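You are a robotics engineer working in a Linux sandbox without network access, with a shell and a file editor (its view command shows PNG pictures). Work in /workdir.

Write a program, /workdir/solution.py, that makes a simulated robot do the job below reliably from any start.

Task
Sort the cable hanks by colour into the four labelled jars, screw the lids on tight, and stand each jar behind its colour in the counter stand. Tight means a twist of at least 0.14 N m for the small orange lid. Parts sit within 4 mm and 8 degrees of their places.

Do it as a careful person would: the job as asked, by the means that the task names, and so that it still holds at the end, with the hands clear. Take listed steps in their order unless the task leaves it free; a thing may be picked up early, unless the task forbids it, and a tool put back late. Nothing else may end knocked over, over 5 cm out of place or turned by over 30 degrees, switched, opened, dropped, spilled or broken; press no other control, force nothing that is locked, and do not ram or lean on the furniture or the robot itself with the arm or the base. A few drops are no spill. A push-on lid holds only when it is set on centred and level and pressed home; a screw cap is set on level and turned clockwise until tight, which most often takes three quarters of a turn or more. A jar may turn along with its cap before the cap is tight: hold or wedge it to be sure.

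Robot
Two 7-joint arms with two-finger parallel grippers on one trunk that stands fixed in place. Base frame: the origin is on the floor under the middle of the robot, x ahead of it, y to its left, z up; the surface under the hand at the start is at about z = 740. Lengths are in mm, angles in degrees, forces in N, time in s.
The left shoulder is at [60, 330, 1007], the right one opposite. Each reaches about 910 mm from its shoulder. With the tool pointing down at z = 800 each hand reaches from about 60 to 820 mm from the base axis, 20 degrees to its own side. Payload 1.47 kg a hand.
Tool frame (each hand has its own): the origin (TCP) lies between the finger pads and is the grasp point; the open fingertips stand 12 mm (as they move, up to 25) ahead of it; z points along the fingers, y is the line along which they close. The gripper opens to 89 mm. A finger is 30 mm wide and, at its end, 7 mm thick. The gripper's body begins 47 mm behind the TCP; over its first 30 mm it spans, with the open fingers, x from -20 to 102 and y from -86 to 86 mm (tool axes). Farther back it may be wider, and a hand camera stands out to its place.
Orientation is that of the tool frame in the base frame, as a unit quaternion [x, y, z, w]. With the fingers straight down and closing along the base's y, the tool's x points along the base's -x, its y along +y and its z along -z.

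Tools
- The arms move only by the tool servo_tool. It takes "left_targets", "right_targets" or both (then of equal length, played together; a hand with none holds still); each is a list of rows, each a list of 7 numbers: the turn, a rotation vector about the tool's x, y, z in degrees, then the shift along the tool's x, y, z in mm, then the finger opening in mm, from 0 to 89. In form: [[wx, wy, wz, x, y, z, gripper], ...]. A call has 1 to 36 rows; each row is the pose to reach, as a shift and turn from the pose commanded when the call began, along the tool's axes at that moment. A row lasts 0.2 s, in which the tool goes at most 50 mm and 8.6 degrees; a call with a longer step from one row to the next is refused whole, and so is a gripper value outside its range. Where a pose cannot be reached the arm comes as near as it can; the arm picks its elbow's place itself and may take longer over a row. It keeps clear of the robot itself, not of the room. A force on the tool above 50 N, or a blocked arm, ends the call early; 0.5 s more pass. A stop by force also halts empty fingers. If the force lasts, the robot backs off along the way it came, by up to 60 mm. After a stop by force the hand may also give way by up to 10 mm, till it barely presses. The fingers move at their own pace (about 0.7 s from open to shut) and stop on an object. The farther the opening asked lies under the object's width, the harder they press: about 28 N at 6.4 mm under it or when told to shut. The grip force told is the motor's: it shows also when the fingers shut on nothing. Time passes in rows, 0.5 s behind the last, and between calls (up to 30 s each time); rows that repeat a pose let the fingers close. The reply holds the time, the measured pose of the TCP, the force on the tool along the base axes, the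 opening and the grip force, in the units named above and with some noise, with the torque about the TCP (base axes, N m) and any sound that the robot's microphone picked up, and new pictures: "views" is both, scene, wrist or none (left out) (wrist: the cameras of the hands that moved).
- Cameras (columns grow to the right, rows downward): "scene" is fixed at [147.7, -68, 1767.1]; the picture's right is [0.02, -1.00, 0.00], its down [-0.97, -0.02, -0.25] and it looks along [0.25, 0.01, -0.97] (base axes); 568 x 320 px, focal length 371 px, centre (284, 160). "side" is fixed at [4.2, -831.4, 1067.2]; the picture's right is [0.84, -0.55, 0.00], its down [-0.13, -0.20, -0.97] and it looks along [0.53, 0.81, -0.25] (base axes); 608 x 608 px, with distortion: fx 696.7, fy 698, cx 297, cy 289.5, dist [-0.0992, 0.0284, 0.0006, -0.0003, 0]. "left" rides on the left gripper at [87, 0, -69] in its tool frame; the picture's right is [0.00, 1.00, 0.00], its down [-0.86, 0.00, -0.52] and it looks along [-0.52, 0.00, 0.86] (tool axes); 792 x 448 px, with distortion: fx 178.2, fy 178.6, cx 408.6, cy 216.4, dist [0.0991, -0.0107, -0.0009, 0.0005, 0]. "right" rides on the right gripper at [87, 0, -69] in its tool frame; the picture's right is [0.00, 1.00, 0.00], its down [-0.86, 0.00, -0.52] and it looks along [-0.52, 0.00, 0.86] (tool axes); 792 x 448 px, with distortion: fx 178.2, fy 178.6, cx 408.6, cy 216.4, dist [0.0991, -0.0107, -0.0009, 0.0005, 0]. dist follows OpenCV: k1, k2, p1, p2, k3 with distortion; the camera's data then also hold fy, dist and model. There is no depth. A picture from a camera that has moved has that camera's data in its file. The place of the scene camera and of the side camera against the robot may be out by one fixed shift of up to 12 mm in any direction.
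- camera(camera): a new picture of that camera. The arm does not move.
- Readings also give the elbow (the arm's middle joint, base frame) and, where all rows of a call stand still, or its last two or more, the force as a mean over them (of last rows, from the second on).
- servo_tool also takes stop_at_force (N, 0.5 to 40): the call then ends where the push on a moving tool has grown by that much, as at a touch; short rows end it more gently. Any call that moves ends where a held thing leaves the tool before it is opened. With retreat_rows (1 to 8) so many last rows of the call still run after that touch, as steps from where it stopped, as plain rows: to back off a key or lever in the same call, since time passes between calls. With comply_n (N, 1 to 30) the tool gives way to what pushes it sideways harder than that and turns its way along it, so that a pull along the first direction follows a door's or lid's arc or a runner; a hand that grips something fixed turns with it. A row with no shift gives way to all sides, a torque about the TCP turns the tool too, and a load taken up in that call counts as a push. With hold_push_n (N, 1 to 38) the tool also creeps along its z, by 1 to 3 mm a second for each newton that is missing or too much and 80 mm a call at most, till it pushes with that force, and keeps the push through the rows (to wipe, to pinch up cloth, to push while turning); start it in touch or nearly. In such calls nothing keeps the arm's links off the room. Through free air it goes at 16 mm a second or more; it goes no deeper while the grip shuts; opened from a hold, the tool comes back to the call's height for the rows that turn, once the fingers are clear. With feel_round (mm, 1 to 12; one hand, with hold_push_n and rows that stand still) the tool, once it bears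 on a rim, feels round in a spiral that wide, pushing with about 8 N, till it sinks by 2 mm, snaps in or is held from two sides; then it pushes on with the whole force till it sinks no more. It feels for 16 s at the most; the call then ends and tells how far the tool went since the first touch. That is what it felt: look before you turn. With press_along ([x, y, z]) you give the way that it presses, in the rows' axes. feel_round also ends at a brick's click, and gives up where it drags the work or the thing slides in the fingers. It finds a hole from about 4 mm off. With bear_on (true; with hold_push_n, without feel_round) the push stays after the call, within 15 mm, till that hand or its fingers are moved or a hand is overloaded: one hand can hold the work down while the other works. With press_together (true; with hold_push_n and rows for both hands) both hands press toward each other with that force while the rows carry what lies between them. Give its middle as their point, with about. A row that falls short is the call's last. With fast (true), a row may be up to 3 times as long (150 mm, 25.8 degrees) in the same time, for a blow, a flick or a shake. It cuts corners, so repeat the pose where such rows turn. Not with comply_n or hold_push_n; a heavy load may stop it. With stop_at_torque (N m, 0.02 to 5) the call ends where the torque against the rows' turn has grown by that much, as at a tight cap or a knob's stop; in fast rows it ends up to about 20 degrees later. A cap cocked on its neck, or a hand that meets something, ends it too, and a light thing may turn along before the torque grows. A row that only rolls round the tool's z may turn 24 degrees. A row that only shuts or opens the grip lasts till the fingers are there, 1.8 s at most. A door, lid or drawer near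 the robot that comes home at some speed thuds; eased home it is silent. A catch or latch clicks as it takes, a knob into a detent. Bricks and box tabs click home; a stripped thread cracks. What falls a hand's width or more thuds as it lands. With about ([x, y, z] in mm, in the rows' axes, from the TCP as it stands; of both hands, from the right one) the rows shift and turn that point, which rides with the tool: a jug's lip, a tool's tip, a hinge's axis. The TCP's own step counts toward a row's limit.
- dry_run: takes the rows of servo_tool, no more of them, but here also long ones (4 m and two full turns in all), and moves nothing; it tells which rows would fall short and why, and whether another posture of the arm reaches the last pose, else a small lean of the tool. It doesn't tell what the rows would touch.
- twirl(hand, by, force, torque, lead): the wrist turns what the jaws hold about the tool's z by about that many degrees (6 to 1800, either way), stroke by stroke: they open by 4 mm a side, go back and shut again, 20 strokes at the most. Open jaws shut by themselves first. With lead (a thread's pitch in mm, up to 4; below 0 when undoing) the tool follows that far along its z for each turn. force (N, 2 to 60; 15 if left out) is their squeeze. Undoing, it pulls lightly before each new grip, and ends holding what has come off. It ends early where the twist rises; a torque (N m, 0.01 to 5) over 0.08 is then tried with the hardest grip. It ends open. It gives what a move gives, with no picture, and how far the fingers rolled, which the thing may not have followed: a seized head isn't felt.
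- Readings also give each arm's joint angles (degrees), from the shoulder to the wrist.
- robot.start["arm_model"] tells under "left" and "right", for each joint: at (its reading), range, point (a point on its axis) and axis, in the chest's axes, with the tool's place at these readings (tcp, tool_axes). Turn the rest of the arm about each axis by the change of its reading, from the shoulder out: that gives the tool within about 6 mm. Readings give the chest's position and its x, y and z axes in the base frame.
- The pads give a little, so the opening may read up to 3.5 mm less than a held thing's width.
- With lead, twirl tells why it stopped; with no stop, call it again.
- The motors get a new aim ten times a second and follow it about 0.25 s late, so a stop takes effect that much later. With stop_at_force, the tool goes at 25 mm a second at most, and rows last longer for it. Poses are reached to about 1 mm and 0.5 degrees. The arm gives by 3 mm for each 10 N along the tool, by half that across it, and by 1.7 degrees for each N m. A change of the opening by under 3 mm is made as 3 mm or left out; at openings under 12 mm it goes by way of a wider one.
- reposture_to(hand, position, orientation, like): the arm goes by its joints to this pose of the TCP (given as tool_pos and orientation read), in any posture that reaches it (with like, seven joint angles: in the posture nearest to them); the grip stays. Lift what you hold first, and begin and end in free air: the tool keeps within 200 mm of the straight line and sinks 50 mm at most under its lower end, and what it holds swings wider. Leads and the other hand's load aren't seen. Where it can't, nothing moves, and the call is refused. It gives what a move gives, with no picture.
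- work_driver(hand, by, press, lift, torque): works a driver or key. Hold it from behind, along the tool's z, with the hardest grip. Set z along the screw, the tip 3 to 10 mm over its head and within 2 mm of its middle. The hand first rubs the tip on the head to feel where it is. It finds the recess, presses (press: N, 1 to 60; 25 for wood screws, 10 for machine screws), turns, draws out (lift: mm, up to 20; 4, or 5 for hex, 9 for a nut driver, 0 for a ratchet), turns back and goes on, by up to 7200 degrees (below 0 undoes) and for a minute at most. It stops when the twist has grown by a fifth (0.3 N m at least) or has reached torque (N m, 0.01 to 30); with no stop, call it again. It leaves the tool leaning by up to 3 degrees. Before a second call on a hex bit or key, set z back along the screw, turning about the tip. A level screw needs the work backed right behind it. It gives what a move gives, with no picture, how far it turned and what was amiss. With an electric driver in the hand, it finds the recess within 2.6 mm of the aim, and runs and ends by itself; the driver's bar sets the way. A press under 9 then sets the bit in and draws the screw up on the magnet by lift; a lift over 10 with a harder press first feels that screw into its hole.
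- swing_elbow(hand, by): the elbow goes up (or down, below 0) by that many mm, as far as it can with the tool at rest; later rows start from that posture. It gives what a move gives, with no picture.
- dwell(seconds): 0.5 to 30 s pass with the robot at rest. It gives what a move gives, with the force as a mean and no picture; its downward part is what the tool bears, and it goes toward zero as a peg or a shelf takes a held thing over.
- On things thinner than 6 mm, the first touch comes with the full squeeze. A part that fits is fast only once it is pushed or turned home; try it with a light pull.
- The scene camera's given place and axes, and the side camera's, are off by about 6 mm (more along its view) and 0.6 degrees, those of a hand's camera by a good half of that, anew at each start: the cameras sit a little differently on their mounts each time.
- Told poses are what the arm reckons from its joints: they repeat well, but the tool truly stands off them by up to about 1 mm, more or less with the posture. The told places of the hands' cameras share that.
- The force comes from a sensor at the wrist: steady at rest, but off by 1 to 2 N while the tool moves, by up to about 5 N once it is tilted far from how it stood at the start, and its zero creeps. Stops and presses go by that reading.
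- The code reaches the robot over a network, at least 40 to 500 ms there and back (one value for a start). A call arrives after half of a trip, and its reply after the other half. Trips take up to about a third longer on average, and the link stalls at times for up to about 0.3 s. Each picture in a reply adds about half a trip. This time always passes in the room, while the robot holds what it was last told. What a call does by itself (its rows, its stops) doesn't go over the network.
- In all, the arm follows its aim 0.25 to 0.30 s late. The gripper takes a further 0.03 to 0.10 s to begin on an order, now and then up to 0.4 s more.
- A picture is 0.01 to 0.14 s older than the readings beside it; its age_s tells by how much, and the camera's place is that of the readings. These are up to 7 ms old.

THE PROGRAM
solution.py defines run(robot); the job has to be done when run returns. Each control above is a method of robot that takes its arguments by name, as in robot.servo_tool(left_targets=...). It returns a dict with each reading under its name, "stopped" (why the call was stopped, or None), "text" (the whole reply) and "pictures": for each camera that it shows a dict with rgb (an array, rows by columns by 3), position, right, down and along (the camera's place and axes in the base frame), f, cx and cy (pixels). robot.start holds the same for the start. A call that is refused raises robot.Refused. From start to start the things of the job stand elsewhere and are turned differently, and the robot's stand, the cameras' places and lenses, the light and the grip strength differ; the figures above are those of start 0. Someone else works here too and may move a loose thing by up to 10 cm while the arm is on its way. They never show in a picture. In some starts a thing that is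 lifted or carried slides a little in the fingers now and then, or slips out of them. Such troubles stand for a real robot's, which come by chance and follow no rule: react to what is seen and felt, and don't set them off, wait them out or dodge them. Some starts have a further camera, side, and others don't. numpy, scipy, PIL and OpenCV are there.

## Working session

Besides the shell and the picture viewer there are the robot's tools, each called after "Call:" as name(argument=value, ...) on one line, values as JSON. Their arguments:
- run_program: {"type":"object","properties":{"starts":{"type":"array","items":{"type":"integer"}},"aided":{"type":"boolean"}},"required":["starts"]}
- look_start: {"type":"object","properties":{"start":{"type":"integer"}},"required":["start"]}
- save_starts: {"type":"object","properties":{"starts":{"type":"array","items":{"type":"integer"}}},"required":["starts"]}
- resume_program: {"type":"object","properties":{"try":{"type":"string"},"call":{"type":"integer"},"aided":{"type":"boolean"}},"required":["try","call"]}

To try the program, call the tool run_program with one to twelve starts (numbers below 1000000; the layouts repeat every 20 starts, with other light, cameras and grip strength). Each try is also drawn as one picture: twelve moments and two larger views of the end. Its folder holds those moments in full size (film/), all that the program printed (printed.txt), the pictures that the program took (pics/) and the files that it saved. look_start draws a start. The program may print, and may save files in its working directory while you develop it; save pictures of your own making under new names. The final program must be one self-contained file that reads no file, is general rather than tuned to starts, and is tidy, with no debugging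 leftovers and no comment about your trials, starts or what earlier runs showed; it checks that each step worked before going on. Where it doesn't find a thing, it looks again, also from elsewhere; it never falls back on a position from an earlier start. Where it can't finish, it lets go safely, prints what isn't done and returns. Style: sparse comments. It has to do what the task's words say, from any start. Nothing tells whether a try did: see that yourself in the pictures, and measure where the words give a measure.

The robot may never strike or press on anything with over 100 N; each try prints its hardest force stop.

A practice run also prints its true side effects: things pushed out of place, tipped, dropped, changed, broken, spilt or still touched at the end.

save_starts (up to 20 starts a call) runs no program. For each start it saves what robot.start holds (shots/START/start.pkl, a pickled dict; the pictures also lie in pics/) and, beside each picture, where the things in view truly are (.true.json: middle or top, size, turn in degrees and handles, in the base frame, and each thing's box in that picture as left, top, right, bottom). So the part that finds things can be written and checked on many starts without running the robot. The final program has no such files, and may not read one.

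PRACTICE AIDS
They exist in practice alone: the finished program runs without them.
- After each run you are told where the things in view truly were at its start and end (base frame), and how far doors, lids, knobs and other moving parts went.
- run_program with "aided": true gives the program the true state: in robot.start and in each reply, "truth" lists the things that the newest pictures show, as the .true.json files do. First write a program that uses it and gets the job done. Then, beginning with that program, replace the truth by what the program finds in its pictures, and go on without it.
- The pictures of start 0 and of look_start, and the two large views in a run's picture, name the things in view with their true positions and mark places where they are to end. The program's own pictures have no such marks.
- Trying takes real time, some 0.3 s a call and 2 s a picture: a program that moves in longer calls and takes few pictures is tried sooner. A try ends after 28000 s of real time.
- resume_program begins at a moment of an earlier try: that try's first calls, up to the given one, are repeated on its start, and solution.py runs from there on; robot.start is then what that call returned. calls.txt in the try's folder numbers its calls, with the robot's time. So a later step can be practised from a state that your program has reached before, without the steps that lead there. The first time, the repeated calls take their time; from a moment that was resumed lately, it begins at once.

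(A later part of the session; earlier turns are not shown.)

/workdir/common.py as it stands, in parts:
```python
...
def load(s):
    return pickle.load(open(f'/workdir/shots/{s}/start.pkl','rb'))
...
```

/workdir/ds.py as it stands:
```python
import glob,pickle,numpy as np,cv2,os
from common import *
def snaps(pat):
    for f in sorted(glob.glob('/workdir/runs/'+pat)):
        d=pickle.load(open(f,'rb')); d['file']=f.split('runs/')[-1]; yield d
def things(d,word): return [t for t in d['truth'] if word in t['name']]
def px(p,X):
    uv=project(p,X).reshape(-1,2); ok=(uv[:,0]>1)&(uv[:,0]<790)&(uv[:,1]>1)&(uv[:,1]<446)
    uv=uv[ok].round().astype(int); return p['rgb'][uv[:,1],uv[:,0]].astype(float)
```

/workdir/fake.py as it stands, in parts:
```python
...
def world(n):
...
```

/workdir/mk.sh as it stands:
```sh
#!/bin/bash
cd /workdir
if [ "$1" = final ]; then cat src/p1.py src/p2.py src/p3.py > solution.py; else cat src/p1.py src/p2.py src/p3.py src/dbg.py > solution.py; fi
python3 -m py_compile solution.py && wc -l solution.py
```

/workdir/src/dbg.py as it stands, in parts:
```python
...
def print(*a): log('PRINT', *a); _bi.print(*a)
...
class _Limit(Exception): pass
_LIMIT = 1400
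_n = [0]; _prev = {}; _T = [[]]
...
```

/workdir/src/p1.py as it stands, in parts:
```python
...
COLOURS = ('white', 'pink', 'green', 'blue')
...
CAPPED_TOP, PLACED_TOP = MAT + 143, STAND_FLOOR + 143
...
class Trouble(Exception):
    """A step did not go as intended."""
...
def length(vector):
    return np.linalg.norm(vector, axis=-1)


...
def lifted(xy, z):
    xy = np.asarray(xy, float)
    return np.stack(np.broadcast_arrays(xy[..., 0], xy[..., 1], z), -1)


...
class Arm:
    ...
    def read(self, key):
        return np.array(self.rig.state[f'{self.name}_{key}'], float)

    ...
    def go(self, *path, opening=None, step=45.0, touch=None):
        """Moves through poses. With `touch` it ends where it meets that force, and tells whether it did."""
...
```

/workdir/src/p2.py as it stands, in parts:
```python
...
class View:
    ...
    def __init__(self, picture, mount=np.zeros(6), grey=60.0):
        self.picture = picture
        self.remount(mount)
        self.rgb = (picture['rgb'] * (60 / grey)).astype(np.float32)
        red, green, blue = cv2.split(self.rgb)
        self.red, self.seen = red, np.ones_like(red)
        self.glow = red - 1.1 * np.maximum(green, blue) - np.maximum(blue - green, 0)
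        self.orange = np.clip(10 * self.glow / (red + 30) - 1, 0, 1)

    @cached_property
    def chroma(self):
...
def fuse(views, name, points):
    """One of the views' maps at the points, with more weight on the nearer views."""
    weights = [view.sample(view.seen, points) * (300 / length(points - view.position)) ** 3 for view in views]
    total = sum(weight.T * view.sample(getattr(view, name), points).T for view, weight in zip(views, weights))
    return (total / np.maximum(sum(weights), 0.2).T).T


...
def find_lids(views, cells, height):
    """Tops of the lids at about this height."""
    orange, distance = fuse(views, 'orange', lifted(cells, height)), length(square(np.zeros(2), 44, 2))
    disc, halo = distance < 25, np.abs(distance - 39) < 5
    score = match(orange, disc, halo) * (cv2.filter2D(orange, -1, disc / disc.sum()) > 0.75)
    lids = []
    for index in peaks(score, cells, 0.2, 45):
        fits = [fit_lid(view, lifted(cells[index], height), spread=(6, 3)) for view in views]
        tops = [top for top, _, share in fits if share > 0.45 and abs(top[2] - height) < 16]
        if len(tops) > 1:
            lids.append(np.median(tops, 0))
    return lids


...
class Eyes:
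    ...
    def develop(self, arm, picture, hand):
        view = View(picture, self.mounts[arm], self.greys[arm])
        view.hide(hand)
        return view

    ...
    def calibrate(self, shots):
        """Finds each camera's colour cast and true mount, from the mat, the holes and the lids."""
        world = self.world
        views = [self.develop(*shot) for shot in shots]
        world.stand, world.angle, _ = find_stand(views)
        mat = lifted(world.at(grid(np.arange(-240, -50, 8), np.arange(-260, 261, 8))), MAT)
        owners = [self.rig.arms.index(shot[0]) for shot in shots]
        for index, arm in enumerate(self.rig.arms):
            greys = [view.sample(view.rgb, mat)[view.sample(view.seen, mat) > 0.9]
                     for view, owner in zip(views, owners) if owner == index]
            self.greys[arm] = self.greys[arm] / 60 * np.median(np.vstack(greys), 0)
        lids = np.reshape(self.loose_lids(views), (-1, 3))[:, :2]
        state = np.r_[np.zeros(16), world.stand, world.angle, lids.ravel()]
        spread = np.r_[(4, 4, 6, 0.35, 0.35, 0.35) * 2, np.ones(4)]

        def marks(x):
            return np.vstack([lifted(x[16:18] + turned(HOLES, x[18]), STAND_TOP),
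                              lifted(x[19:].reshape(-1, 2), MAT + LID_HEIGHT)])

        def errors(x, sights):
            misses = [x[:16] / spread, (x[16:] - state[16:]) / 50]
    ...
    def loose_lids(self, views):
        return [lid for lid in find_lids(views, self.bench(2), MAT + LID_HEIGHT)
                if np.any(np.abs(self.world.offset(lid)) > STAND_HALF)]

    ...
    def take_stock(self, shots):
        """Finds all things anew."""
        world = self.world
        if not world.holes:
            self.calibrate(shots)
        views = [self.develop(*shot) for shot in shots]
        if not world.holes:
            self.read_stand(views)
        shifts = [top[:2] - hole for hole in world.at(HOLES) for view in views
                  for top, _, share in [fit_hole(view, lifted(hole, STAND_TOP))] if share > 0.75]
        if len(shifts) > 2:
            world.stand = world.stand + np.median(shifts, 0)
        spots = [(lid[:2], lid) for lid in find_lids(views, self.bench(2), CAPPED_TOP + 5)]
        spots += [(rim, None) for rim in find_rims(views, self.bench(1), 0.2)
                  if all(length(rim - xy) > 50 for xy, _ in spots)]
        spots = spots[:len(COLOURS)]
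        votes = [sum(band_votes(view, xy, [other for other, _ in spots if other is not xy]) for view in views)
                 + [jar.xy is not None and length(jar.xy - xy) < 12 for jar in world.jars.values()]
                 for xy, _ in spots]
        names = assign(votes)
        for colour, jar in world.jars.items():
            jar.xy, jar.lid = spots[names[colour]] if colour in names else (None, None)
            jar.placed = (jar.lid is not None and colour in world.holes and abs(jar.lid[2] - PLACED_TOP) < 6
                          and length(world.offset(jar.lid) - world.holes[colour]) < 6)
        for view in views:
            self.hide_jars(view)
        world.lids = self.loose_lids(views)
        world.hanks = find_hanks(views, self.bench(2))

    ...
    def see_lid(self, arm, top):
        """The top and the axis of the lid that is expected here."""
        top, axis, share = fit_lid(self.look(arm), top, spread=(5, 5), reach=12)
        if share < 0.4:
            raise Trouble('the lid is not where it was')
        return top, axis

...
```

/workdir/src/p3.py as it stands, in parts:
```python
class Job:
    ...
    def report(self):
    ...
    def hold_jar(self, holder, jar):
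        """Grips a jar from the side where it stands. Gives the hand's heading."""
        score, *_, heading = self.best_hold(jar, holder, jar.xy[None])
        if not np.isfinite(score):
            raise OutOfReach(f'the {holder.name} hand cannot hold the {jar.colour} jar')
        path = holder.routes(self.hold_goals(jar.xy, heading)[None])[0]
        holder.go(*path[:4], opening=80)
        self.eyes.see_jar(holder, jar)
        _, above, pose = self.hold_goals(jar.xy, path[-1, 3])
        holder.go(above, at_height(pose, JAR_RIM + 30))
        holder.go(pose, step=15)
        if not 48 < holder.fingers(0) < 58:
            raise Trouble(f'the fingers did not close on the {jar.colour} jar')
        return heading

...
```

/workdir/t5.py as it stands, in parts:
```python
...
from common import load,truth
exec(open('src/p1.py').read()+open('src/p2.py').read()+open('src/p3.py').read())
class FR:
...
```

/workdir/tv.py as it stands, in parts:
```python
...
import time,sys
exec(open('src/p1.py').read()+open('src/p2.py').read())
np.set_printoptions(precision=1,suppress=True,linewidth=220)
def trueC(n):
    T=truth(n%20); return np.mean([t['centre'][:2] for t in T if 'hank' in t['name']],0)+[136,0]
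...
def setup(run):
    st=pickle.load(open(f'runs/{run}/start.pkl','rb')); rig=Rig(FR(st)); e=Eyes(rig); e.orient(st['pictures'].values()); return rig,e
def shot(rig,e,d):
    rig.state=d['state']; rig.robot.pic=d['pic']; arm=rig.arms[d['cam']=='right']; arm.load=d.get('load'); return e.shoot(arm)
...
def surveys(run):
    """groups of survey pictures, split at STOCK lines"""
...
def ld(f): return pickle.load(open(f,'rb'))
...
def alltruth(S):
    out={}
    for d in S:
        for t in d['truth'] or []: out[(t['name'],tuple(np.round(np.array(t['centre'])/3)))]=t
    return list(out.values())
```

```bash
cd /workdir; grep -h -B14 SCREWED runs/014_start245/log.txt runs/014_start248/log.txt | sed 's/q \[[^]]*\]//; s/\["stopped.*/STOP/; s/\[.stopped.*/STOP/' | cut -c1-170; python3 - <<'E'
import pickle,glob
d=pickle.load(open(sorted(glob.glob('/workdir/runs/014_start245/5*survey*pkl'))[-1],'rb'))
print([t for t in d['truth']][:3]); print([t for t in d['truth'] if 'lid' in t['name']][0])
E
```

```text
194 t385.1 cap_jar/screw/fingers l [522.2 180.8 898.6 28.7 0.2]  F [0.5 -0.1 0.0] T [0.01 0.05 -0.01] w 58.9 
195 t388.0 cap_jar/screw/twist l [522.2 180.8 897.8 -43.5 0.4]  F [0.9 0.6 0.9] T [0.02 0.02 -0.13] w 58.9 STOP
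196 t388.9 cap_jar/screw/twist l [522.3 180.8 897.8 -45.6 0.3]  F [0.8 -0.2 0.1] T [-0.05 0.01 0.14] w 58.9 
197 t390.2 cap_jar/screw/feel l [522.3 180.8 897.8 -45.6 0.3]  F [0.4 -0.3 -0.1] T [-0.03 0.02 0.13] w 58.9 
198 t391.1 cap_jar/screw/twist l [522.3 180.8 897.7 -48.7 0.3]  F [0.5 -0.2 -0.3] T [-0.01 0.05 0.15] w 58.9 
199 t392.4 cap_jar/screw/feel l [522.3 180.8 897.7 -48.7 0.3]  F [0.3 -0.2 -0.2] T [-0.01 0.04 0.17] w 58.9 
200 t393.3 cap_jar/screw/twist l [522.3 180.8 897.7 -51.4 0.3]  F [0.2 0.0 -0.2] T [-0.03 0.02 0.19] w 58.9 
201 t394.7 cap_jar/screw/feel l [522.3 180.8 897.7 -51.4 0.3]  F [0.2 0.0 -0.2] T [-0.04 0.02 0.17] w 58.9 
202 t395.7 cap_jar/screw/twist l [522.3 180.8 897.7 -54.5 0.3]  F [0.4 -0.2 -0.1] T [0.00 0.04 0.20] w 58.9 
203 t397.0 cap_jar/screw/feel l [522.3 180.8 897.7 -54.4 0.3]  F [0.4 -0.2 -0.3] T [0.00 0.05 0.18] w 58.9 
204 t397.9 cap_jar/screw/twist l [522.3 180.7 897.6 -57.6 0.3]  F [0.3 -0.1 -0.2] T [0.01 0.02 0.23] w 58.9 
205 t399.2 cap_jar/screw/feel l [522.4 180.8 897.6 -57.6 0.3]  F [0.2 -0.1 -0.1] T [0.00 0.02 0.19] w 58.9 
206 t400.1 cap_jar/screw/twist l [522.4 180.8 897.6 -60.5 0.3]  F [0.4 -0.2 -0.2] T [0.01 0.03 0.24] w 58.9 
207 t401.4 cap_jar/screw/feel l [522.4 180.8 897.6 -60.5 0.3]  F [0.4 0.0 -0.2] T [-0.03 0.04 0.23] w 58.9 
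   SCREWED pink 450 [523.0, 179.0, 883.0]
--
257 t485.8 cap_jar/screw/twist r [486.1 -116.1 896.9 -25.2 -0.2]  F [-0.4 1.3 3.3] T [0.19 0.19 0.02] w 58.4 
258 t486.9 cap_jar/screw/fingers r [486.2 -116.7 896.4 -25.2 -0.1]  F [0.9 -0.6 0.7] T [0.09 0.14 -0.01] w 68.8 
259 t488.4 cap_jar/screw r [486.6 -116.6 896.4 64.9 -0.2]  F [0.9 -0.9 1.1] T [0.14 0.14 -0.01] w 68.4 
260 t489.2 cap_jar/screw/go r [486.5 -116.8 897.7 64.6 -0.1]  F [0.8 -1.0 0.5] T [0.15 0.13 0.00] w 68.8 
261 t490.9 cap_jar/screw/fingers r [486.3 -116.7 897.9 64.6 -0.1]  F [0.8 -0.8 0.6] T [0.12 0.14 0.00] w 58.4 
262 t493.5 cap_jar/screw/twist r [486.1 -116.4 896.9 -9.9 -0.2]  F [0.6 -0.2 0.8] T [0.15 0.15 -0.16] w 58.4 STOP
263 t494.4 cap_jar/screw/twist r [486.1 -116.2 896.9 -12.1 -0.1]  F [1.2 -0.4 1.1] T [0.14 0.13 0.17] w 58.4 
264 t495.7 cap_jar/screw/feel r [486.1 -116.3 896.9 -12.2 -0.1]  F [1.4 -0.7 0.8] T [0.12 0.17 0.17] w 58.4 
265 t496.6 cap_jar/screw/twist r [486.1 -116.3 896.9 -15.2 -0.1]  F [1.3 -0.9 0.8] T [0.14 0.17 0.17] w 58.4 
266 t497.9 cap_jar/screw/feel r [486.1 -116.3 896.9 -15.2 -0.1]  F [1.2 -0.9 1.0] T [0.12 0.16 0.15] w 58.4 
267 t498.8 cap_jar/screw/twist r [486.1 -116.2 896.8 -18.2 -0.1]  F [0.8 -0.7 0.8] T [0.13 0.10 0.21] w 58.4 
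268 t500.1 cap_jar/screw/feel r [486.1 -116.3 896.8 -18.2 -0.1]  F [1.1 -0.9 0.9] T [0.12 0.16 0.19] w 58.4 
269 t501.0 cap_jar/screw/twist r [486.1 -116.2 896.8 -21.0 -0.0]  F [1.3 -0.3 0.9] T [0.05 0.18 0.24] w 58.4 
270 t502.3 cap_jar/screw/feel r [486.1 -116.2 896.8 -21.0 -0.0]  F [1.3 -0.7 0.5] T [0.10 0.19 0.23] w 58.4 
   SCREWED green 446 [486.0, -116.0, 883.0]
--
324 t595.1 cap_jar/screw/fingers l [466.8 85.2 896.1 -75.6 -0.1]  F [0.7 -0.2 -0.5] T [0.03 0.09 0.00] w 68.8 
325 t596.6 cap_jar/screw l [467.1 85.6 896.2 14.7 0.1]  F [0.7 -0.2 -0.5] T [0.03 0.10 -0.01] w 68.8 
326 t597.5 cap_jar/screw/go l [467.2 85.6 898.4 14.4 0.1]  F [0.5 0.0 -0.4] T [0.00 0.09 -0.01] w 68.8 
327 t599.1 cap_jar/screw/fingers l [467.2 85.6 898.5 14.4 0.1]  F [0.6 0.0 -0.2] T [0.02 0.09 -0.01] w 58.9 
328 t602.1 cap_jar/screw/twist l [467.1 86.0 897.8 -57.6 0.0]  F [1.2 0.9 0.3] T [0.03 0.06 -0.15] w 58.9 STOP
      > blue cable hank [473.0 93.0 807.0] yaw -117.0 tilt 6 rel [-3 -8 91]
329 t603.0 cap_jar/screw/twist l [467.2 85.9 897.8 -59.7 -0.0]  F [1.0 0.1 -0.3] T [0.00 0.05 0.15] w 58.9 
330 t604.3 cap_jar/screw/feel l [467.2 86.0 897.8 -59.7 -0.0]  F [0.9 -0.3 -0.5] T [0.02 0.07 0.14] w 58.9 
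331 t605.2 cap_jar/screw/twist l [467.3 86.0 897.8 -63.0 -0.0]  F [0.7 -0.1 -0.4] T [0.02 0.07 0.17] w 58.9 
332 t606.5 cap_jar/screw/feel l [467.3 86.0 897.8 -63.0 0.1]  F [0.8 -0.2 -0.3] T [0.02 0.09 0.17] w 58.9 
333 t607.4 cap_jar/screw/twist l [467.3 86.1 897.7 -66.1 -0.1]  F [0.8 -0.3 -0.4] T [0.04 0.10 0.17] w 58.9 
334 t608.7 cap_jar/screw/feel l [467.3 86.0 897.7 -66.1 -0.1]  F [1.0 -0.3 -0.5] T [0.02 0.11 0.17] w 58.9 
335 t609.7 cap_jar/screw/twist l [467.4 86.1 897.7 -69.0 0.1]  F [0.8 -0.3 -0.3] T [0.02 0.09 0.22] w 58.9 
336 t610.9 cap_jar/screw/feel l [467.3 86.1 897.7 -69.0 0.1]  F [1.0 -0.4 -0.5] T [0.05 0.09 0.22] w 58.9 
   SCREWED blue 445 [468.0, 84.0, 883.0]
--
      > small orange lid [524.0 -210.0 884.0] yaw 111.0 tilt 0 rel [-1 -2 11]
386 t699.3 cap_jar/screw r [524.1 -211.4 895.9 62.1 0.0]  F [1.5 -0.7 0.1] T [0.11 0.23 -0.01] w 68.8 
387 t700.2 cap_jar/screw/go r [523.0 -212.7 898.1 61.3 0.0]  F [1.6 -0.3 0.5] T [0.06 0.25 -0.01] w 68.8 
388 t702.0 cap_jar/screw/fingers r [522.9 -212.4 898.4 61.3 -0.2]  F [0.8 -0.6 1.0] T [0.28 0.39 -0.01] w 58.9 
389 t705.0 cap_jar/screw/twist r [522.5 -211.1 897.7 -9.9 0.0]  F [1.4 0.0 0.9] T [0.11 0.32 -0.13] w 58.9 STOP
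      > small orange lid [524.0 -211.0 883.0] yaw 40.0 tilt 1 rel [1 -0 15]
390 t705.9 cap_jar/screw/twist r [522.5 -211.1 897.6 -12.2 0.0]  F [2.1 -0.7 0.9] T [0.13 0.29 0.15] w 58.9 
391 t707.2 cap_jar/screw/feel r [522.5 -211.1 897.6 -12.2 0.0]  F [2.1 -0.6 0.9] T [0.06 0.27 0.14] w 58.9 
392 t708.1 cap_jar/screw/twist r [522.5 -211.0 897.6 -15.3 0.0]  F [1.5 -1.1 0.9] T [0.14 0.22 0.16] w 58.9 
393 t709.4 cap_jar/screw/feel r [522.5 -211.1 897.6 -15.3 0.0]  F [1.7 -0.7 1.0] T [0.08 0.24 0.14] w 58.9 
394 t710.3 cap_jar/screw/twist r [522.5 -211.0 897.6 -18.1 0.0]  F [1.7 -0.8 1.2] T [0.12 0.21 0.19] w 58.9 
395 t711.6 cap_jar/screw/feel r [522.5 -211.0 897.6 -18.1 0.0]  F [1.8 -0.9 1.1] T [0.13 0.24 0.15] w 58.9 
396 t712.5 cap_jar/screw/twist r [522.5 -211.0 897.5 -21.0 0.0]  F [2.1 -0.8 0.9] T [0.14 0.28 0.22] w 58.9 
397 t713.8 cap_jar/screw/feel r [522.5 -211.0 897.5 -21.0 0.0]  F [1.9 -0.6 0.8] T [0.09 0.27 0.22] w 58.9 
   SCREWED white 444 [524.0, -211.0, 883.0]
--
185 t365.8 cap_jar/screw r [455.5 -153.6 896.1 60.3 -0.2]  F [-0.7 0.3 0.3] T [-0.03 -0.10 0.00] w 68.7 
186 t366.6 cap_jar/screw/go r [454.1 -153.9 898.3 59.9 -0.2]  F [-0.5 0.4 0.2] T [-0.06 -0.07 0.01] w 68.7 
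187 t368.2 cap_jar/screw/fingers r [454.2 -153.7 898.5 59.9 -0.2]  F [-0.3 0.4 0.3] T [-0.04 -0.05 0.01] w 58.9 
188 t370.8 cap_jar/screw/twist r [454.0 -153.3 897.7 -13.8 -0.2]  F [-0.4 0.8 0.9] T [-0.02 -0.06 -0.13] w 58.9 STOP
189 t371.6 cap_jar/screw/twist r [454.0 -153.2 897.6 -16.1 -0.1]  F [-0.1 0.3 0.0] T [-0.01 -0.08 0.17] w 58.9 
190 t372.9 cap_jar/screw/feel r [454.0 -153.2 897.6 -16.1 -0.1]  F [-0.3 0.2 0.1] T [-0.04 -0.05 0.15] w 58.9 
191 t373.7 cap_jar/screw/twist r [454.0 -153.2 897.6 -19.1 -0.1]  F [-0.1 0.3 0.4] T [-0.01 -0.07 0.19] w 58.9 
192 t375.0 cap_jar/screw/feel r [454.0 -153.2 897.7 -19.1 -0.1]  F [-0.8 0.1 -0.1] T [-0.02 -0.17 0.20] w 58.9 
193 t375.9 cap_jar/screw/twist r [454.0 -153.2 897.6 -22.0 -0.1]  F [-0.1 0.7 -0.2] T [-0.09 -0.10 0.22] w 58.9 
194 t377.1 cap_jar/screw/feel r [454.0 -153.2 897.6 -22.0 -0.1]  F [-0.3 0.4 0.0] T [-0.07 -0.07 0.19] w 58.9 
195 t378.0 cap_jar/screw/twist r [454.0 -153.2 897.5 -24.8 -0.1]  F [0.0 -0.1 0.1] T [-0.04 0.01 0.23] w 58.9 
196 t379.2 cap_jar/screw/feel r [454.0 -153.2 897.5 -24.8 -0.1]  F [-0.3 -0.2 0.3] T [0.02 -0.01 0.19] w 58.9 
197 t380.1 cap_jar/screw/twist r [454.0 -153.1 897.5 -27.9 -0.1]  F [0.4 0.3 0.0] T [-0.03 -0.02 0.26] w 58.9 
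198 t381.3 cap_jar/screw/feel r [454.0 -153.2 897.5 -27.9 -0.1]  F [0.5 0.1 0.4] T [-0.01 0.05 0.23] w 58.9 
   SCREWED white 450 [454.0, -153.0, 883.0]
--
247 t465.5 cap_jar/screw/twist l [427.7 126.4 896.7 -34.4 -0.0]  F [-1.7 2.7 3.6] T [-0.01 -0.14 0.04] w 58.3 
248 t466.6 cap_jar/screw/fingers l [427.8 125.2 895.8 -34.6 -0.0]  F [-0.8 0.0 0.1] T [0.01 -0.11 0.01] w 68.7 
249 t468.0 cap_jar/screw l [427.6 124.6 895.8 56.6 0.0]  F [-0.5 -0.1 0.0] T [0.02 -0.07 0.00] w 68.7 
250 t468.9 cap_jar/screw/go l [428.0 124.7 898.4 55.9 0.0]  F [-0.9 0.2 0.1] T [-0.03 -0.13 0.01] w 68.7 
251 t470.4 cap_jar/screw/fingers l [427.8 124.8 898.4 55.9 -0.1]  F [-0.8 0.5 0.1] T [-0.06 -0.11 0.01] w 58.3 
252 t473.0 cap_jar/screw/twist l [427.4 126.1 897.4 -17.1 -0.1]  F [-1.3 0.6 1.0] T [-0.01 -0.10 -0.13] w 58.3 STOP
253 t473.9 cap_jar/screw/twist l [427.6 126.1 897.4 -19.5 -0.1]  F [-0.6 0.4 0.2] T [-0.04 -0.13 0.17] w 58.3 
254 t475.1 cap_jar/screw/feel l [427.6 126.0 897.4 -19.6 -0.1]  F [-0.4 0.2 0.1] T [-0.02 -0.11 0.18] w 58.3 
255 t476.0 cap_jar/screw/twist l [427.6 126.1 897.4 -22.4 -0.1]  F [-0.7 0.4 0.4] T [-0.04 -0.13 0.16] w 58.3 
256 t477.2 cap_jar/screw/feel l [427.6 126.1 897.4 -22.4 -0.1]  F [-0.9 0.2 0.2] T [-0.02 -0.16 0.15] w 58.3 
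257 t478.1 cap_jar/screw/twist l [427.7 126.1 897.3 -25.3 -0.1]  F [-0.8 0.3 0.2] T [-0.04 -0.11 0.22] w 58.3 
258 t479.4 cap_jar/screw/feel l [427.7 126.1 897.3 -25.4 -0.1]  F [-0.7 0.2 -0.1] T [-0.05 -0.10 0.23] w 58.3 
259 t480.2 cap_jar/screw/twist l [427.7 126.2 897.3 -28.4 -0.2]  F [-0.6 0.3 0.1] T [-0.04 -0.11 0.25] w 58.3 
260 t481.5 cap_jar/screw/feel l [427.7 126.2 897.3 -28.5 -0.2]  F [-0.8 0.0 0.1] T [0.01 -0.11 0.23] w 58.3 
   SCREWED blue 446 [429.0, 125.0, 883.0]
--
318 t579.1 cap_jar/screw/fingers r [419.7 -66.6 898.5 38.9 0.2]  F [-1.5 2.5 3.0] T [-0.06 -0.10 0.00] w 58.9 
319 t582.4 cap_jar/screw/twist r [419.9 -66.7 897.8 -32.3 -0.2]  F [-0.7 1.5 1.4] T [-0.05 -0.07 -0.13] w 58.9 STOP
320 t583.2 cap_jar/screw/twist r [419.8 -66.6 897.7 -34.7 -0.1]  F [-0.1 0.8 0.5] T [-0.04 -0.06 0.14] w 58.9 
321 t584.5 cap_jar/screw/feel r [419.8 -66.6 897.7 -34.7 -0.2]  F [-0.3 0.7 0.4] T [-0.07 -0.03 0.15] w 58.9 
322 t585.4 cap_jar/screw/twist r [419.8 -66.6 897.7 -37.6 -0.2]  F [-0.5 0.5 0.6] T [-0.06 -0.04 0.16] w 58.9 
323 t586.6 cap_jar/screw/feel r [419.8 -66.6 897.7 -37.6 -0.2]  F [-0.7 0.5 0.7] T [-0.07 -0.09 0.15] w 58.9 
324 t587.5 cap_jar/screw/twist r [419.8 -66.6 897.7 -40.7 -0.0]  F [-0.3 0.8 0.6] T [-0.13 -0.03 0.22] w 58.9 
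325 t588.8 cap_jar/screw/feel r [419.8 -66.6 897.7 -40.7 -0.0]  F [-0.4 0.6 0.7] T [-0.10 -0.03 0.20] w 58.9 
326 t589.6 cap_jar/screw/twist r [419.7 -66.6 897.6 -43.8 -0.1]  F [-0.9 0.3 1.0] T [-0.07 -0.11 0.21] w 58.9 
327 t590.9 cap_jar/screw/feel r [419.7 -66.6 897.6 -43.8 -0.1]  F [-0.8 0.5 0.8] T [-0.10 -0.10 0.24] w 58.9 
328 t591.7 cap_jar/screw/twist r [419.7 -66.6 897.6 -46.8 -0.2]  F [-0.5 0.2 0.8] T [-0.04 -0.06 0.22] w 58.9 
329 t593.0 cap_jar/screw/feel r [419.7 -66.6 897.6 -46.8 -0.2]  F [-0.3 -0.2 0.7] T [0.01 -0.04 0.24] w 58.9 
330 t593.9 cap_jar/screw/twist r [419.7 -66.6 897.6 -49.7 -0.2]  F [-0.7 0.4 0.6] T [-0.09 -0.09 0.26] w 58.9 
331 t595.1 cap_jar/screw/feel r [419.7 -66.6 897.6 -49.7 -0.2]  F [-0.6 0.0 0.5] T [-0.03 -0.08 0.26] w 58.9 
   SCREWED green 450 [419.0, -66.0, 883.0]
--
392 t703.7 cap_jar/screw l [462.6 284.6 897.0 61.8 -0.1]  F [-0.8 0.1 0.8] T [-0.02 -0.12 0.01] w 68.7 
393 t704.6 cap_jar/screw/go l [462.6 284.5 896.9 61.6 -0.2]  F [-0.7 0.0 0.4] T [0.00 -0.10 0.01] w 68.7 
394 t706.1 cap_jar/screw/fingers l [463.0 283.7 898.4 61.6 -0.1]  F [-1.5 0.0 3.2] T [0.03 -0.09 0.01] w 58.9 
395 t709.1 cap_jar/screw/twist l [461.9 285.2 897.6 -9.6 -0.5]  F [-1.1 0.6 1.0] T [0.03 -0.16 -0.05] w 58.9 STOP
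396 t710.0 cap_jar/screw/twist l [462.0 285.2 897.5 -12.1 -0.5]  F [-0.5 0.4 0.6] T [0.00 -0.09 0.13] w 58.9 
397 t711.2 cap_jar/screw/feel l [462.0 285.2 897.5 -12.1 -0.5]  F [-0.6 0.1 0.5] T [0.00 -0.11 0.13] w 58.9 
398 t712.1 cap_jar/screw/twist l [462.1 285.2 897.5 -15.2 -0.4]  F [-0.7 0.4 0.6] T [-0.06 -0.12 0.18] w 58.9 
399 t713.3 cap_jar/screw/feel l [462.1 285.2 897.5 -15.2 -0.4]  F [-0.6 -0.1 0.8] T [0.00 -0.12 0.15] w 58.9 
400 t714.2 cap_jar/screw/twist l [462.1 285.3 897.5 -17.9 -0.4]  F [-0.4 0.0 0.5] T [0.01 -0.07 0.21] w 58.9 
401 t715.5 cap_jar/screw/feel l [462.1 285.3 897.5 -17.9 -0.4]  F [-0.4 0.0 0.6] T [0.01 -0.09 0.21] w 58.9 
402 t716.3 cap_jar/screw/twist l [462.1 285.4 897.4 -21.2 -0.4]  F [-0.8 0.1 0.5] T [0.00 -0.15 0.21] w 58.9 
403 t717.6 cap_jar/screw/feel l [462.1 285.4 897.4 -21.2 -0.4]  F [-0.7 0.0 0.6] T [0.00 -0.15 0.19] w 58.9 
404 t718.4 cap_jar/screw/twist l [462.2 285.5 897.4 -24.1 -0.4]  F [-0.9 0.1 0.5] T [0.01 -0.15 0.26] w 58.9 
405 t719.7 cap_jar/screw/feel l [462.2 285.5 897.4 -24.1 -0.4]  F [-0.7 0.2 0.5] T [0.00 -0.13 0.24] w 58.9 
   SCREWED pink 447 [465.0, 284.0, 883.0]
[{'name': 'white labelled jar', 'centre': [597.0, 101.0, 826.0], 'size': [55.0, 55.0, 140.0], 'yaw': -150.0, 'tilt': 0, 'foot_top_z': [756.0, 896.0]}, {'name': 'white cable hank', 'centre': [609.0, 97.0, 816.0], 'size': [14.0, 28.0, 113.0], 'yaw': -11.0, 'tilt': 178, 'foot_top_z': [759.0, 873.0]}, {'name': 'white cable hank', 'centre': [594.0, 95.0, 817.0], 'size': [14.0, 28.0, 113.0], 'yaw': 172.0, 'tilt': 8, 'foot_top_z': [759.0, 874.0]}]
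{'name': 'small orange lid', 'centre': [597.0, -128.0, 891.0], 'size': [59.0, 59.0, 16.0], 'yaw': -115.0, 'tilt': 0, 'foot_top_z': [883.0, 899.0]}
```

```bash
cd /workdir; cat > k18.py <<'E'
from tv import *
import glob
for run in sorted(glob.glob('runs/014*')):
    seq={c:[] for c in COLOURS}
    for f in sorted(glob.glob(run+'/[0-9]*.pkl')):
        T=ld(f)['truth'] or []
        for j in [t for t in T if 'jar' in t['name']]:
            for l in [t for t in T if 'lid' in t['name'] and length(np.array(t['centre'])-j['centre']-(0,0,66))<7]:
                r=(int((j['yaw']-l['yaw'])%360),int(l['centre'][2]-j['centre'][2])); s=seq[j['name'].split()[0]]
                if not s or s[-1]!=r: s.append(r)
    print(run,{c:[(int((a-s[0][0])%360),z) for a,z in s] for c,s in seq.items()})
E
python3 k18.py
```

```text
runs/014_start242 {'white': [(0, 70), (88, 65), (87, 65)], 'pink': [(0, 70), (85, 65), (84, 65)], 'green': [(0, 70), (86, 65)], 'blue': [(0, 70), (87, 65)]}
runs/014_start245 {'white': [(0, 70), (83, 65)], 'pink': [(0, 70), (89, 65)], 'green': [(0, 70), (85, 65), (86, 64), (85, 65)], 'blue': [(0, 70), (82, 65)]}
runs/014_start248 {'white': [(0, 70), (87, 65)], 'pink': [(0, 70), (85, 65), (85, 64), (84, 65), (85, 64), (85, 65)], 'green': [(0, 70), (89, 65), (88, 65)], 'blue': [(0, 70), (83, 65)]}
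runs/014_start251 {'white': [(0, 70), (82, 65), (82, 64), (82, 65)], 'pink': [(0, 70), (90, 65)], 'green': [(0, 70), (84, 65)], 'blue': [(0, 70), (84, 65), (83, 65)]}
```

```bash
cd /workdir; python3 - <<'E'
def sub(f,a,b):
    s=open(f).read(); assert s.count(a)==1,(f,a,s.count(a)); open(f,'w').write(s.replace(a,b))
p2,p3='src/p2.py','src/p3.py'
sub(p2,"""        self.orange = np.clip(10 * self.glow / (red + 30) - 1, 0, 1)
""","""        self.orange = np.clip(10 * self.glow / (red + 30) - 1, 0, 1)
        self.pale_orange = np.clip(20 * self.glow / (red + 30) - 0.5, 0, 1)
""")
sub(p2,"fuse(views, 'orange', lifted(cells, height))","fuse(views, 'pale_orange', lifted(cells, height))")
sub(p2,"disc / disc.sum()) > 0.75)","disc / disc.sum()) > 0.6)")
sub(p2,"""        lids = np.reshape(self.loose_lids(views), (-1, 3))[:, :2]
""","""        views = [self.develop(*shot) for shot in shots]
        lids = np.reshape(self.loose_lids(views), (-1, 3))[:, :2]
""")
sub(p2,"abs(jar.lid[2] - PLACED_TOP) < 6","abs(jar.lid[2] - PLACED_TOP) < 11")
sub(p2,"""        if share < 0.4:
            raise Trouble('the lid""","""        if share < (0.22 if arm.load else 0.4):
            raise Trouble('the lid""")
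sub(p3,"""        holder.go(pose, step=15)
""","""        if holder.go(pose, touch=6, step=5):
            raise Trouble(f'the {holder.name} hand met something on its way down')
""")
E
cat > k19.py <<'E'
from tv import *
import glob
# full first survey (calibration included) and later surveys
for run in sys.argv[1:]:
    rig,e=setup(run); G=surveys(run); print(run)
    for i,g in enumerate(G[:6]):
        S=[ld(f) for f in g]; shots=[shot(rig,e,d) for d in S]
        e.take_stock(shots); print('  stand',e.world.stand-trueC(int(run[-3:])),'%.1f'%e.world.angle,{c:h[1] for c,h in e.world.holes.items()},[j.placed for j in e.world.jars.values()]); report(e.world,alltruth(S))
E
python3 k19.py 014_start242 014_start248 012_start229 > o1.txt & python3 k19.py 014_start245 014_start251 012_start220 > o2.txt; wait; cat o1.txt o2.txt | cut -c1-230
```

```text
014_start242
  stand [-0.7  0.3] 0.1 {'white': np.float64(114.0), 'pink': np.float64(38.0), 'green': np.float64(-38.0), 'blue': np.float64(-114.0)} [False, False, False, False]
  jars w[-0.5  0.3] p[-0.3 -0.3] g[ 0.1 -0.1] b[ 0.7 -0.2] lids [-0.2 -0.8 -2.1] [ 0.4  0.2 -2.5] [ 0.1 -0.1 -2.5] [ 0.3 -0.4 -1.5]
  hanks 8 b[ 0.3 -1.6]-2 p[ 1.2 -1.6]-2 p[ 1.2 -4.1]-2 b[ 0.6 -4. ]-2 g[ 1.7 -1.5]-2 w[-0.5 -1.5]-1 w[-0.2 -3.7]-1 g[-0.5 -3.4]-0
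  stand [-0.5  0.3] 0.1 {'white': np.float64(114.0), 'pink': np.float64(38.0), 'green': np.float64(-38.0), 'blue': np.float64(-114.0)} [False, False, False, False]
  jars w[-0.4  0.3] p[-0.  -0.3] g[ 0.1 -0.2] b[ 0.7 -0.4] lids [-0.3 -0.6 -2.3] [ 0.5 -0.1 -2.1] [ 0.3  0.1 -2.1] [ 0.4 -0.2 -1.9]
  hanks 0
  stand [-0.8  0.3] 0.1 {'white': np.float64(114.0), 'pink': np.float64(38.0), 'green': np.float64(-38.0), 'blue': np.float64(-114.0)} [np.False_, False, False, False]
  jars w[-0.   0.1]L889 p[ 0.  -0.3] g[-0.1 -0.3] b[ 0.7 -0.3] lids [ 0.5 -0.3 -2.1] [-0.2 -0.8 -2.2] [ 0.  -0.5 -1.7]
  hanks 0
  stand [-0.7  0.2] 0.1 {'white': np.float64(114.0), 'pink': np.float64(38.0), 'green': np.float64(-38.0), 'blue': np.float64(-114.0)} [np.False_, np.False_, np.False_, np.False_]
  jars w[0.1 0.3]L889 p[ 0.1 -0.8]L889 g[ 0.9 -1.2]L889 b[ 0.8 -0.3]L890 lids
  hanks 0
  stand [-0.7  0.2] 0.1 {'white': np.float64(114.0), 'pink': np.float64(38.0), 'green': np.float64(-38.0), 'blue': np.float64(-114.0)} [np.True_, np.True_, np.True_, np.True_]
  jars w[1.5 0.4]L895 p[0.6 0.9]L895 g[ 1.1 -0.3]L895 b[ 0.2 -0.3]L895 lids
  hanks 0
014_start248
  stand [-1.4  0.9] 0.3 {'white': np.float64(114.0), 'pink': np.float64(38.0), 'green': np.float64(-38.0), 'blue': np.float64(-114.0)} [False, False, False, False]
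  jars w[0.6 0.4] p[-1.9  0.4] g[0.3 0.1] b[-1.1  0.6] lids [ 0.2 -0.3  0.5] [0.1 0.4 0.1] [-0.7 -1.   0.6] [-0.1 -0.4 -0.2]
  hanks 8 p[ 2.9 -2.5]-2 b[ 2.1 -2.2]-2 p[-0.4 -4.1]-2 b[-1.4 -3.4]-2 g[ 4.3 -2.5]-2 w[ 1.1 -1.9]-1 w[-1.8 -3.1]-2 g[-2.9 -2.6]-1
  stand [-0.3  0.9] 0.3 {'white': np.float64(114.0), 'pink': np.float64(38.0), 'green': np.float64(-38.0), 'blue': np.float64(-114.0)} [False, False, False, False]
  jars w[ 0.4 -0.4] p[-1.6 -0.2] g[-0.1  0.2] b[-0.6  0.4] lids [ 0.2 -1.   0.6] [-0.5 -0.2  0.2] [ 0.4  0.2 -0.2] [ 0.2 -0.1 -0.2]
  hanks 0
  stand [-0.3  0.8] 0.3 {'white': np.float64(114.0), 'pink': np.float64(38.0), 'green': np.float64(-38.0), 'blue': np.float64(-114.0)} [np.False_, np.False_, np.False_, np.False_]
  jars w[1.1 1.4]L891 p[-1.6 -1. ]L890 g[0.7 0.6]L892 b[-0.8 -0.3]L892 lids
  hanks 0
  stand [-0.1  0.6] 0.3 {'white': np.float64(114.0), 'pink': np.float64(38.0), 'green': np.float64(-38.0), 'blue': np.float64(-114.0)} [np.False_, np.False_, np.True_, np.False_]
  jars w[0.7 1.4]L891 p[-1.8 -1. ]L890 g[0.9 0.5]L895 b[-0.9 -0.2]L892 lids
  hanks 0
  stand [-0.2  0.8] 0.3 {'white': np.float64(114.0), 'pink': np.float64(38.0), 'green': np.float64(-38.0), 'blue': np.float64(-114.0)} [np.False_, np.False_, np.True_, np.False_]
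  jars w[0.  0.4]L891 p[-2.5 -0.8]L891 g[1.  1.3]L895 b[-1.2  0.1]L892 lids
  hanks 0
  stand [-0.2  0.8] 0.3 {'white': np.float64(114.0), 'pink': np.float64(38.0), 'green': np.float64(-38.0), 'blue': np.float64(-114.0)} [np.True_, np.True_, np.True_, np.True_]
  jars w[-0.7  1. ]L895 p[1.  1.2]L895 g[0.7 1.2]L895 b[1.  0.4]L895 lids
  hanks 0
012_start229
  stand [-1.  -0.3] -0.0 {'white': np.float64(114.0), 'pink': np.float64(38.0), 'green': np.float64(-38.0), 'blue': np.float64(-114.0)} [False, False, False, False]
  jars w[-0.2  0.5] p[-0.5 -0.7] g[0.4 0.1] b[ 0.1 -0.3] lids [ 0.4 -0.4  0.9] [ 0.1 -0.8  1. ] [ 0.5 -0.9 -0.1] [ 0.3 -0.8  0.3]
  hanks 8 b[ 0.4 -3.7]-2 p[ 1. -4.]-2 b[ 2.4 -2.1]-2 p[ 4.9 -1.6]-2 g[ 6.7 -1.9]-2 w[-0.3 -2.1]-2 w[ 0.1 -3.6]-2 g[-0.3 -3.6]-1
  stand [-0.9 -0.4] -0.0 {'white': np.float64(114.0), 'pink': np.float64(38.0), 'green': np.float64(-38.0), 'blue': np.float64(-114.0)} [False, False, False, False]
  jars w[-0.3  0.1] p[-0.7 -0.2] g[ 0.2 -0. ] b[-0.1  0.1] lids [ 0.3 -0.7  0.5] [ 0.1 -1.1  0.6] [ 0.  -0.7  0.6] [ 0.1 -0.9  3.1]
  hanks 8 b[ 0.6 -3.4]-2 p[ 0.9 -3.5]-2 b[ 1.  -2.5]-2 p[ 2.8 -2.2]-2 g[ 4.8 -2.3]-2 w[-0.4 -2.6]-2 w[-0.3 -3.4]-2 g[-0.6 -3.3]-1
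  stand [-0.9 -0.3] -0.0 {'white': np.float64(114.0), 'pink': np.float64(38.0), 'green': np.float64(-38.0), 'blue': np.float64(-114.0)} [False, False, False, False]
  jars w[-0.   0.2] p[-0.5  0.1] g[0.4 0. ] b[0.  0.1] lids [ 0.7 -0.7  0.1] [ 1.3 -0.5  1.3] [ 1.  -0.4  1.1] [ 0.4 -0.6  0.4]
  hanks 8 b[ 1.1 -3.6]-3 p[ 1.7 -3.4]-3 b[ 3.5 -2.3]-2 p[ 4.9 -2.1]-2 w[ 1.8 -2.3]-2 g[ 5.7 -2.2]-2 w[ 0.2 -3.4]-2 g[ 0.1 -3.3]-2
  stand [-1.1 -0.3] -0.0 {'white': np.float64(114.0), 'pink': np.float64(38.0), 'green': np.float64(-38.0), 'blue': np.float64(-114.0)} [False, False, False, False]
  jars w[-0.2  0.4] p[-0.1 -0.4] g[-0.2  0.1] b[-0.5 -0.4] lids [-0.3 -0.9  3.8] [-0.  -1.1  1.8] [ 0.1 -0.2  2.8] [ 0.2 -0.3  1.9]
  hanks 8 b[-0.1 -4.1]-2 b[ 1.9 -1.9]-2 p[ 0.6 -4.2]-2 p[ 2.6 -1.7]-2 w[-4.4 -0.9]-1 g[ 2.2 -2.1]-2 w[-0.  -3.7]-2 g[-0.4 -3.7]-1
  stand [-0.9 -0.3] -0.0 {'white': np.float64(114.0), 'pink': np.float64(38.0), 'green': np.float64(-38.0), 'blue': np.float64(-114.0)} [False, False, False, False]
  jars w[-0.3  0.3] p[-0.7 -0.1] g[0.3 0.1] b[-0.1  0.1] lids [ 0.1 -0.8  0.6] [ 0.2 -0.6  0.4] [-0.  -0.8  1. ] [ 0.2 -0.7  3.5]
  hanks 8 b[ 0.4 -3.3]-2 p[ 1.  -3.5]-2 b[ 0.6 -2.4]-2 p[ 3.9 -2. ]-2 g[ 5.5 -2.3]-2 w[-1.5 -2.2]-1 w[-0.1 -3.3]-2 g[-0.5 -3.3]-1
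  stand [-1.1 -0.1] -0.0 {'white': np.float64(114.0), 'pink': np.float64(38.0), 'green': np.float64(-38.0), 'blue': np.float64(-114.0)} [False, False, False, False]
  jars w[0.1 0.5] p[-0.4 -0.3] g[0.4 0.3] b[-0.  0.] lids [ 0.3 -0.6  0.4] [ 0.5 -0.8  0.8] [ 0.8 -0.5  0.8] [ 0.2 -0.5  0.7]
  hanks 6 b[ 1.2 -3.4]-3 p[ 1.2 -3.7]-3 b[ 4.1 -1.8]-2 g[ 7.  -1.5]-3 w[ 0.1 -3.3]-2 g[-0.2 -3.2]-1
014_start245
  stand [-0.6  0.3] 0.1 {'white': np.float64(114.0), 'pink': np.float64(38.0), 'green': np.float64(-38.0), 'blue': np.float64(-114.0)} [False, False, False, False]
  jars w[ 0.3 -0.3] p[-0.6  1. ] g[ 0.5 -0.5] b[0.4 1. ] lids [ 0.2 -0.1  0. ] [ 0.9 -0.3 -0.2] [ 0.7 -0.6 -1.6] [ 0.9  0.4 -1. ]
  hanks 8 p[ 2.5 -2.6]-2 b[ 1.5 -2.6]-2 g[ 3.7 -2.5]-2 w[ 0.6 -2.6]-2 p[ 1.4 -3.1]-2 b[ 1.5 -2.9]-2 w[-0.3 -2.4]-1 g[-0.8 -2.1]-0
  stand [-0.7  0.4] 0.1 {'white': np.float64(114.0), 'pink': np.float64(38.0), 'green': np.float64(-38.0), 'blue': np.float64(-114.0)} [False, False, False, False]
  jars w[ 0.2 -0.6] p[-0.1  0.9] g[ 0.7 -1. ] b[0.2 0.8] lids [ 0.2 -0.3 -1.2] [ 0.9 -0.2 -0.4] [ 0.8  0.  -0.9] [ 1.   0.1 -1.1]
  hanks 0
  stand [-0.7  0.4] 0.1 {'white': np.float64(114.0), 'pink': np.float64(38.0), 'green': np.float64(-38.0), 'blue': np.float64(-114.0)} [np.False_, np.False_, np.False_, np.False_]
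  jars w[-0.3  0.2]L891 p[-0.5 -0.4]L889 g[ 0.7 -0.1]L891 b[-0.1  0.5]L891 lids
  hanks 0
  stand [-0.7  0.4] 0.1 {'white': np.float64(114.0), 'pink': np.float64(38.0), 'green': np.float64(-38.0), 'blue': np.float64(-114.0)} [np.True_, np.True_, np.True_, np.True_]
  jars w[0.2 0.5]L895 p[0.6 0.4]L894 g[ 1.9 -0. ]L894 b[ 1.3 -0.2]L895 lids
  hanks 0
014_start251
  stand [-0.1 -0.7] -0.0 {'white': np.float64(114.0), 'pink': np.float64(38.0), 'green': np.float64(-38.0), 'blue': np.float64(-114.0)} [False, False, False, False]
  jars w[0.2 0.1] p[ 0.1 -1. ] g[ 1.  -0.4] b[ 0.9 -0.7] lids [ 1.4 -0.2 -0.7] [ 1.4 -0.3 -0.7] [ 1.6 -1.4 -0.8] [ 1.3 -0.4 -1. ]
  hanks 8 p[ 2.4 -5.1]-2 b[ 1.6 -4.7]-2 b[ 2.4 -2.5]-2 p[ 3.1 -2. ]-2 g[ 7.4 -1.6]-2 w[ 0.4 -2.6]-2 w[ 0.9 -4.6]-2 g[ 0.3 -4.4]-1
  stand [ 0.  -0.6] -0.0 {'white': np.float64(114.0), 'pink': np.float64(38.0), 'green': np.float64(-38.0), 'blue': np.float64(-114.0)} [False, False, False, False]
  jars w[ 0.9 -0.2] p[ 0.3 -0.8] g[ 0.7 -0.3] b[ 0.3 -1.1] lids [ 1.7 -0.1 -0.7] [ 1.5 -0.7 -0.3] [ 1.7 -1.3 -0.5] [ 1.4 -0.6 -1. ]
  hanks 0
  stand [ 0.1 -0.7] -0.0 {'white': np.float64(114.0), 'pink': np.float64(38.0), 'green': np.float64(-38.0), 'blue': np.float64(-114.0)} [np.False_, np.False_, np.False_, np.False_]
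  jars w[ 2.  -0.6]L890 p[ 0.1 -1.9]L890 g[ 0.5 -0.7]L890 b[ 1.8 -0.4]L892 lids
  hanks 0
  stand [ 0.1 -0.7] -0.0 {'white': np.float64(114.0), 'pink': np.float64(38.0), 'green': np.float64(-38.0), 'blue': np.float64(-114.0)} [np.True_, np.True_, np.True_, np.True_]
  jars w[ 0.4 -0.2]L895 p[0.5 0.2]L895 g[ 2. -0.]L895 b[ 1.6 -1.4]L895 lids
  hanks 0
012_start220
  stand [-0.5  0.8] 0.2 {'white': np.float64(114.0), 'pink': np.float64(38.0), 'green': np.float64(-38.0), 'blue': np.float64(-114.0)} [False, False, False, False]
  jars w[ 0.3 -0.2] p[-0.7  0.8] g[ 0.6 -0.2] b[0.3 0.8] lids [ 0.4 -0.2  0.4] [ 0.4 -0.6 -1.4] [ 0.9 -0.1 -0.1] [ 1.   0.4 -0.5]
  hanks 8 p[ 3.8 -2.3]-2 b[ 2.2 -2.4]-2 g[ 5.9 -2.4]-2 p[ 1.7 -3.5]-2 b[ 0.3 -2.9]-2 w[ 0.8 -2.3]-1 w[-0.4 -2.6]-1 g[-0.6 -2.2]-0
  stand [-0.5  0.6] 0.2 {'white': np.float64(114.0), 'pink': np.float64(38.0), 'green': np.float64(-38.0), 'blue': np.float64(-114.0)} [False, False, False, False]
  jars w[ 0.3 -0.3] p[-0.6  0.9] g[ 0.5 -0.3] b[0.4 0.9] lids [0.8 0.2 0.4] [ 0.5 -0.6 -1.6] [ 1.4 -0.1  1. ] [ 1.2  0.3 -0.5]
  hanks 8 p[ 3.9 -2.4]-2 b[ 2.4 -2.7]-2 g[ 4.7 -2.7]-2 p[ 2.1 -3.5]-2 b[ 0.7 -2.9]-2 w[ 0.9 -2.5]-1 w[-0.  -2.6]-1 g[-0.6 -2.3]-1
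  stand [-0.4  0.7] 0.2 {'white': np.float64(114.0), 'pink': np.float64(38.0), 'green': np.float64(-38.0), 'blue': np.float64(-114.0)} [False, False, False, False]
  jars w[ 0.2 -0.2] p[-0.6  1.1] g[ 0.5 -0.3] b[0.4 0.9] lids [0.8 0.3 0.6] [ 1.  -0.4  0.5] [ 1.1  0.6 -0.2] [ 0.8 -0.3 -1.2]
  hanks 8 b[ 1.  -2.7]-2 p[ 2.1 -2.7]-2 p[ 1.4 -2.9]-2 b[ 0.5 -2.7]-2 g[ 3.5 -3. ]-2 w[-0.2 -2.6]-1 w[-0.4 -2.4]-1 g[-1.  -2.2]-1
  stand [-0.3  1. ] 0.2 {'white': np.float64(114.0), 'pink': np.float64(38.0), 'green': np.float64(-38.0), 'blue': np.float64(-114.0)} [False, False, False, False]
  jars w[ 0.4 -0.3] p[-0.2  1. ] g[ 0.7 -0.2] b[0.5 1. ] lids [ 0.8  0.1 -1. ] [ 1.4 -0.   0.3] [ 0.7 -0.1 -0.9] [ 1.1 -0.1 -1.2]
  hanks 8 p[ 3.6 -2.8]-2 b[ 2.5 -2.8]-2 p[ 2.9 -3.2]-2 b[ 1.3 -2.8]-2 g[ 4.6 -3.2]-2 w[ 1.5 -2.7]-1 w[ 0.3 -2.5]-1 g[-0.3 -2.2]-1
  stand [-0.5  0.8] 0.2 {'white': np.float64(114.0), 'pink': np.float64(38.0), 'green': np.float64(-38.0), 'blue': np.float64(-114.0)} [False, False, False, False]
  jars w[0.3 0. ] p[-0.4  0.5] g[ 0.6 -0.2] b[-0.1  0.5] lids [ 0.4 -0.5 -0.2] [ 0.2 -0.4 -0.4] [1.  0.2 1. ] [0.9 0.3 1.4]
  hanks 8 p[ 2.8 -1.8]-2 b[ 2.7 -2.2]-2 p[ 0.7 -3.7]-2 g[ 4.9 -1.9]-2 b[ 0.5 -3.3]-2 w[ 1.6 -2.3]-2 w[ 0.1 -3. ]-1 g[-0.7 -2.6]-1
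  stand [-0.4  0.9] 0.2 {'white': np.float64(114.0), 'pink': np.float64(38.0), 'green': np.float64(-38.0), 'blue': np.float64(-114.0)} [False, False, False, False]
  jars w[ 0.1 -0.4] p[-0.2  0.5] g[ 0.7 -0.1] b[0.5 0.8] lids [ 0.6  0.  -0.5] [ 0.9  0.  -0.4] [ 1.3 -0.   0.4] [ 1.3  1.  -0.4]
  hanks 5 g[ 5.7 -2.5]-2 p[ 2.1 -3.7]-2 b[ 0.7 -3.1]-2 w[ 0.2 -2.7]-1 g[-0.4 -2.4]-0
```

```bash
cd /workdir; sed -i 's/^_LIMIT = 1400/_LIMIT = 1800/' src/dbg.py; ./mk.sh; df -h . | tail -1; du -sh runs
```

```text
1378 solution.py
/dev/vda        252G  4.5G   77G   6% /
2.9G	runs
```

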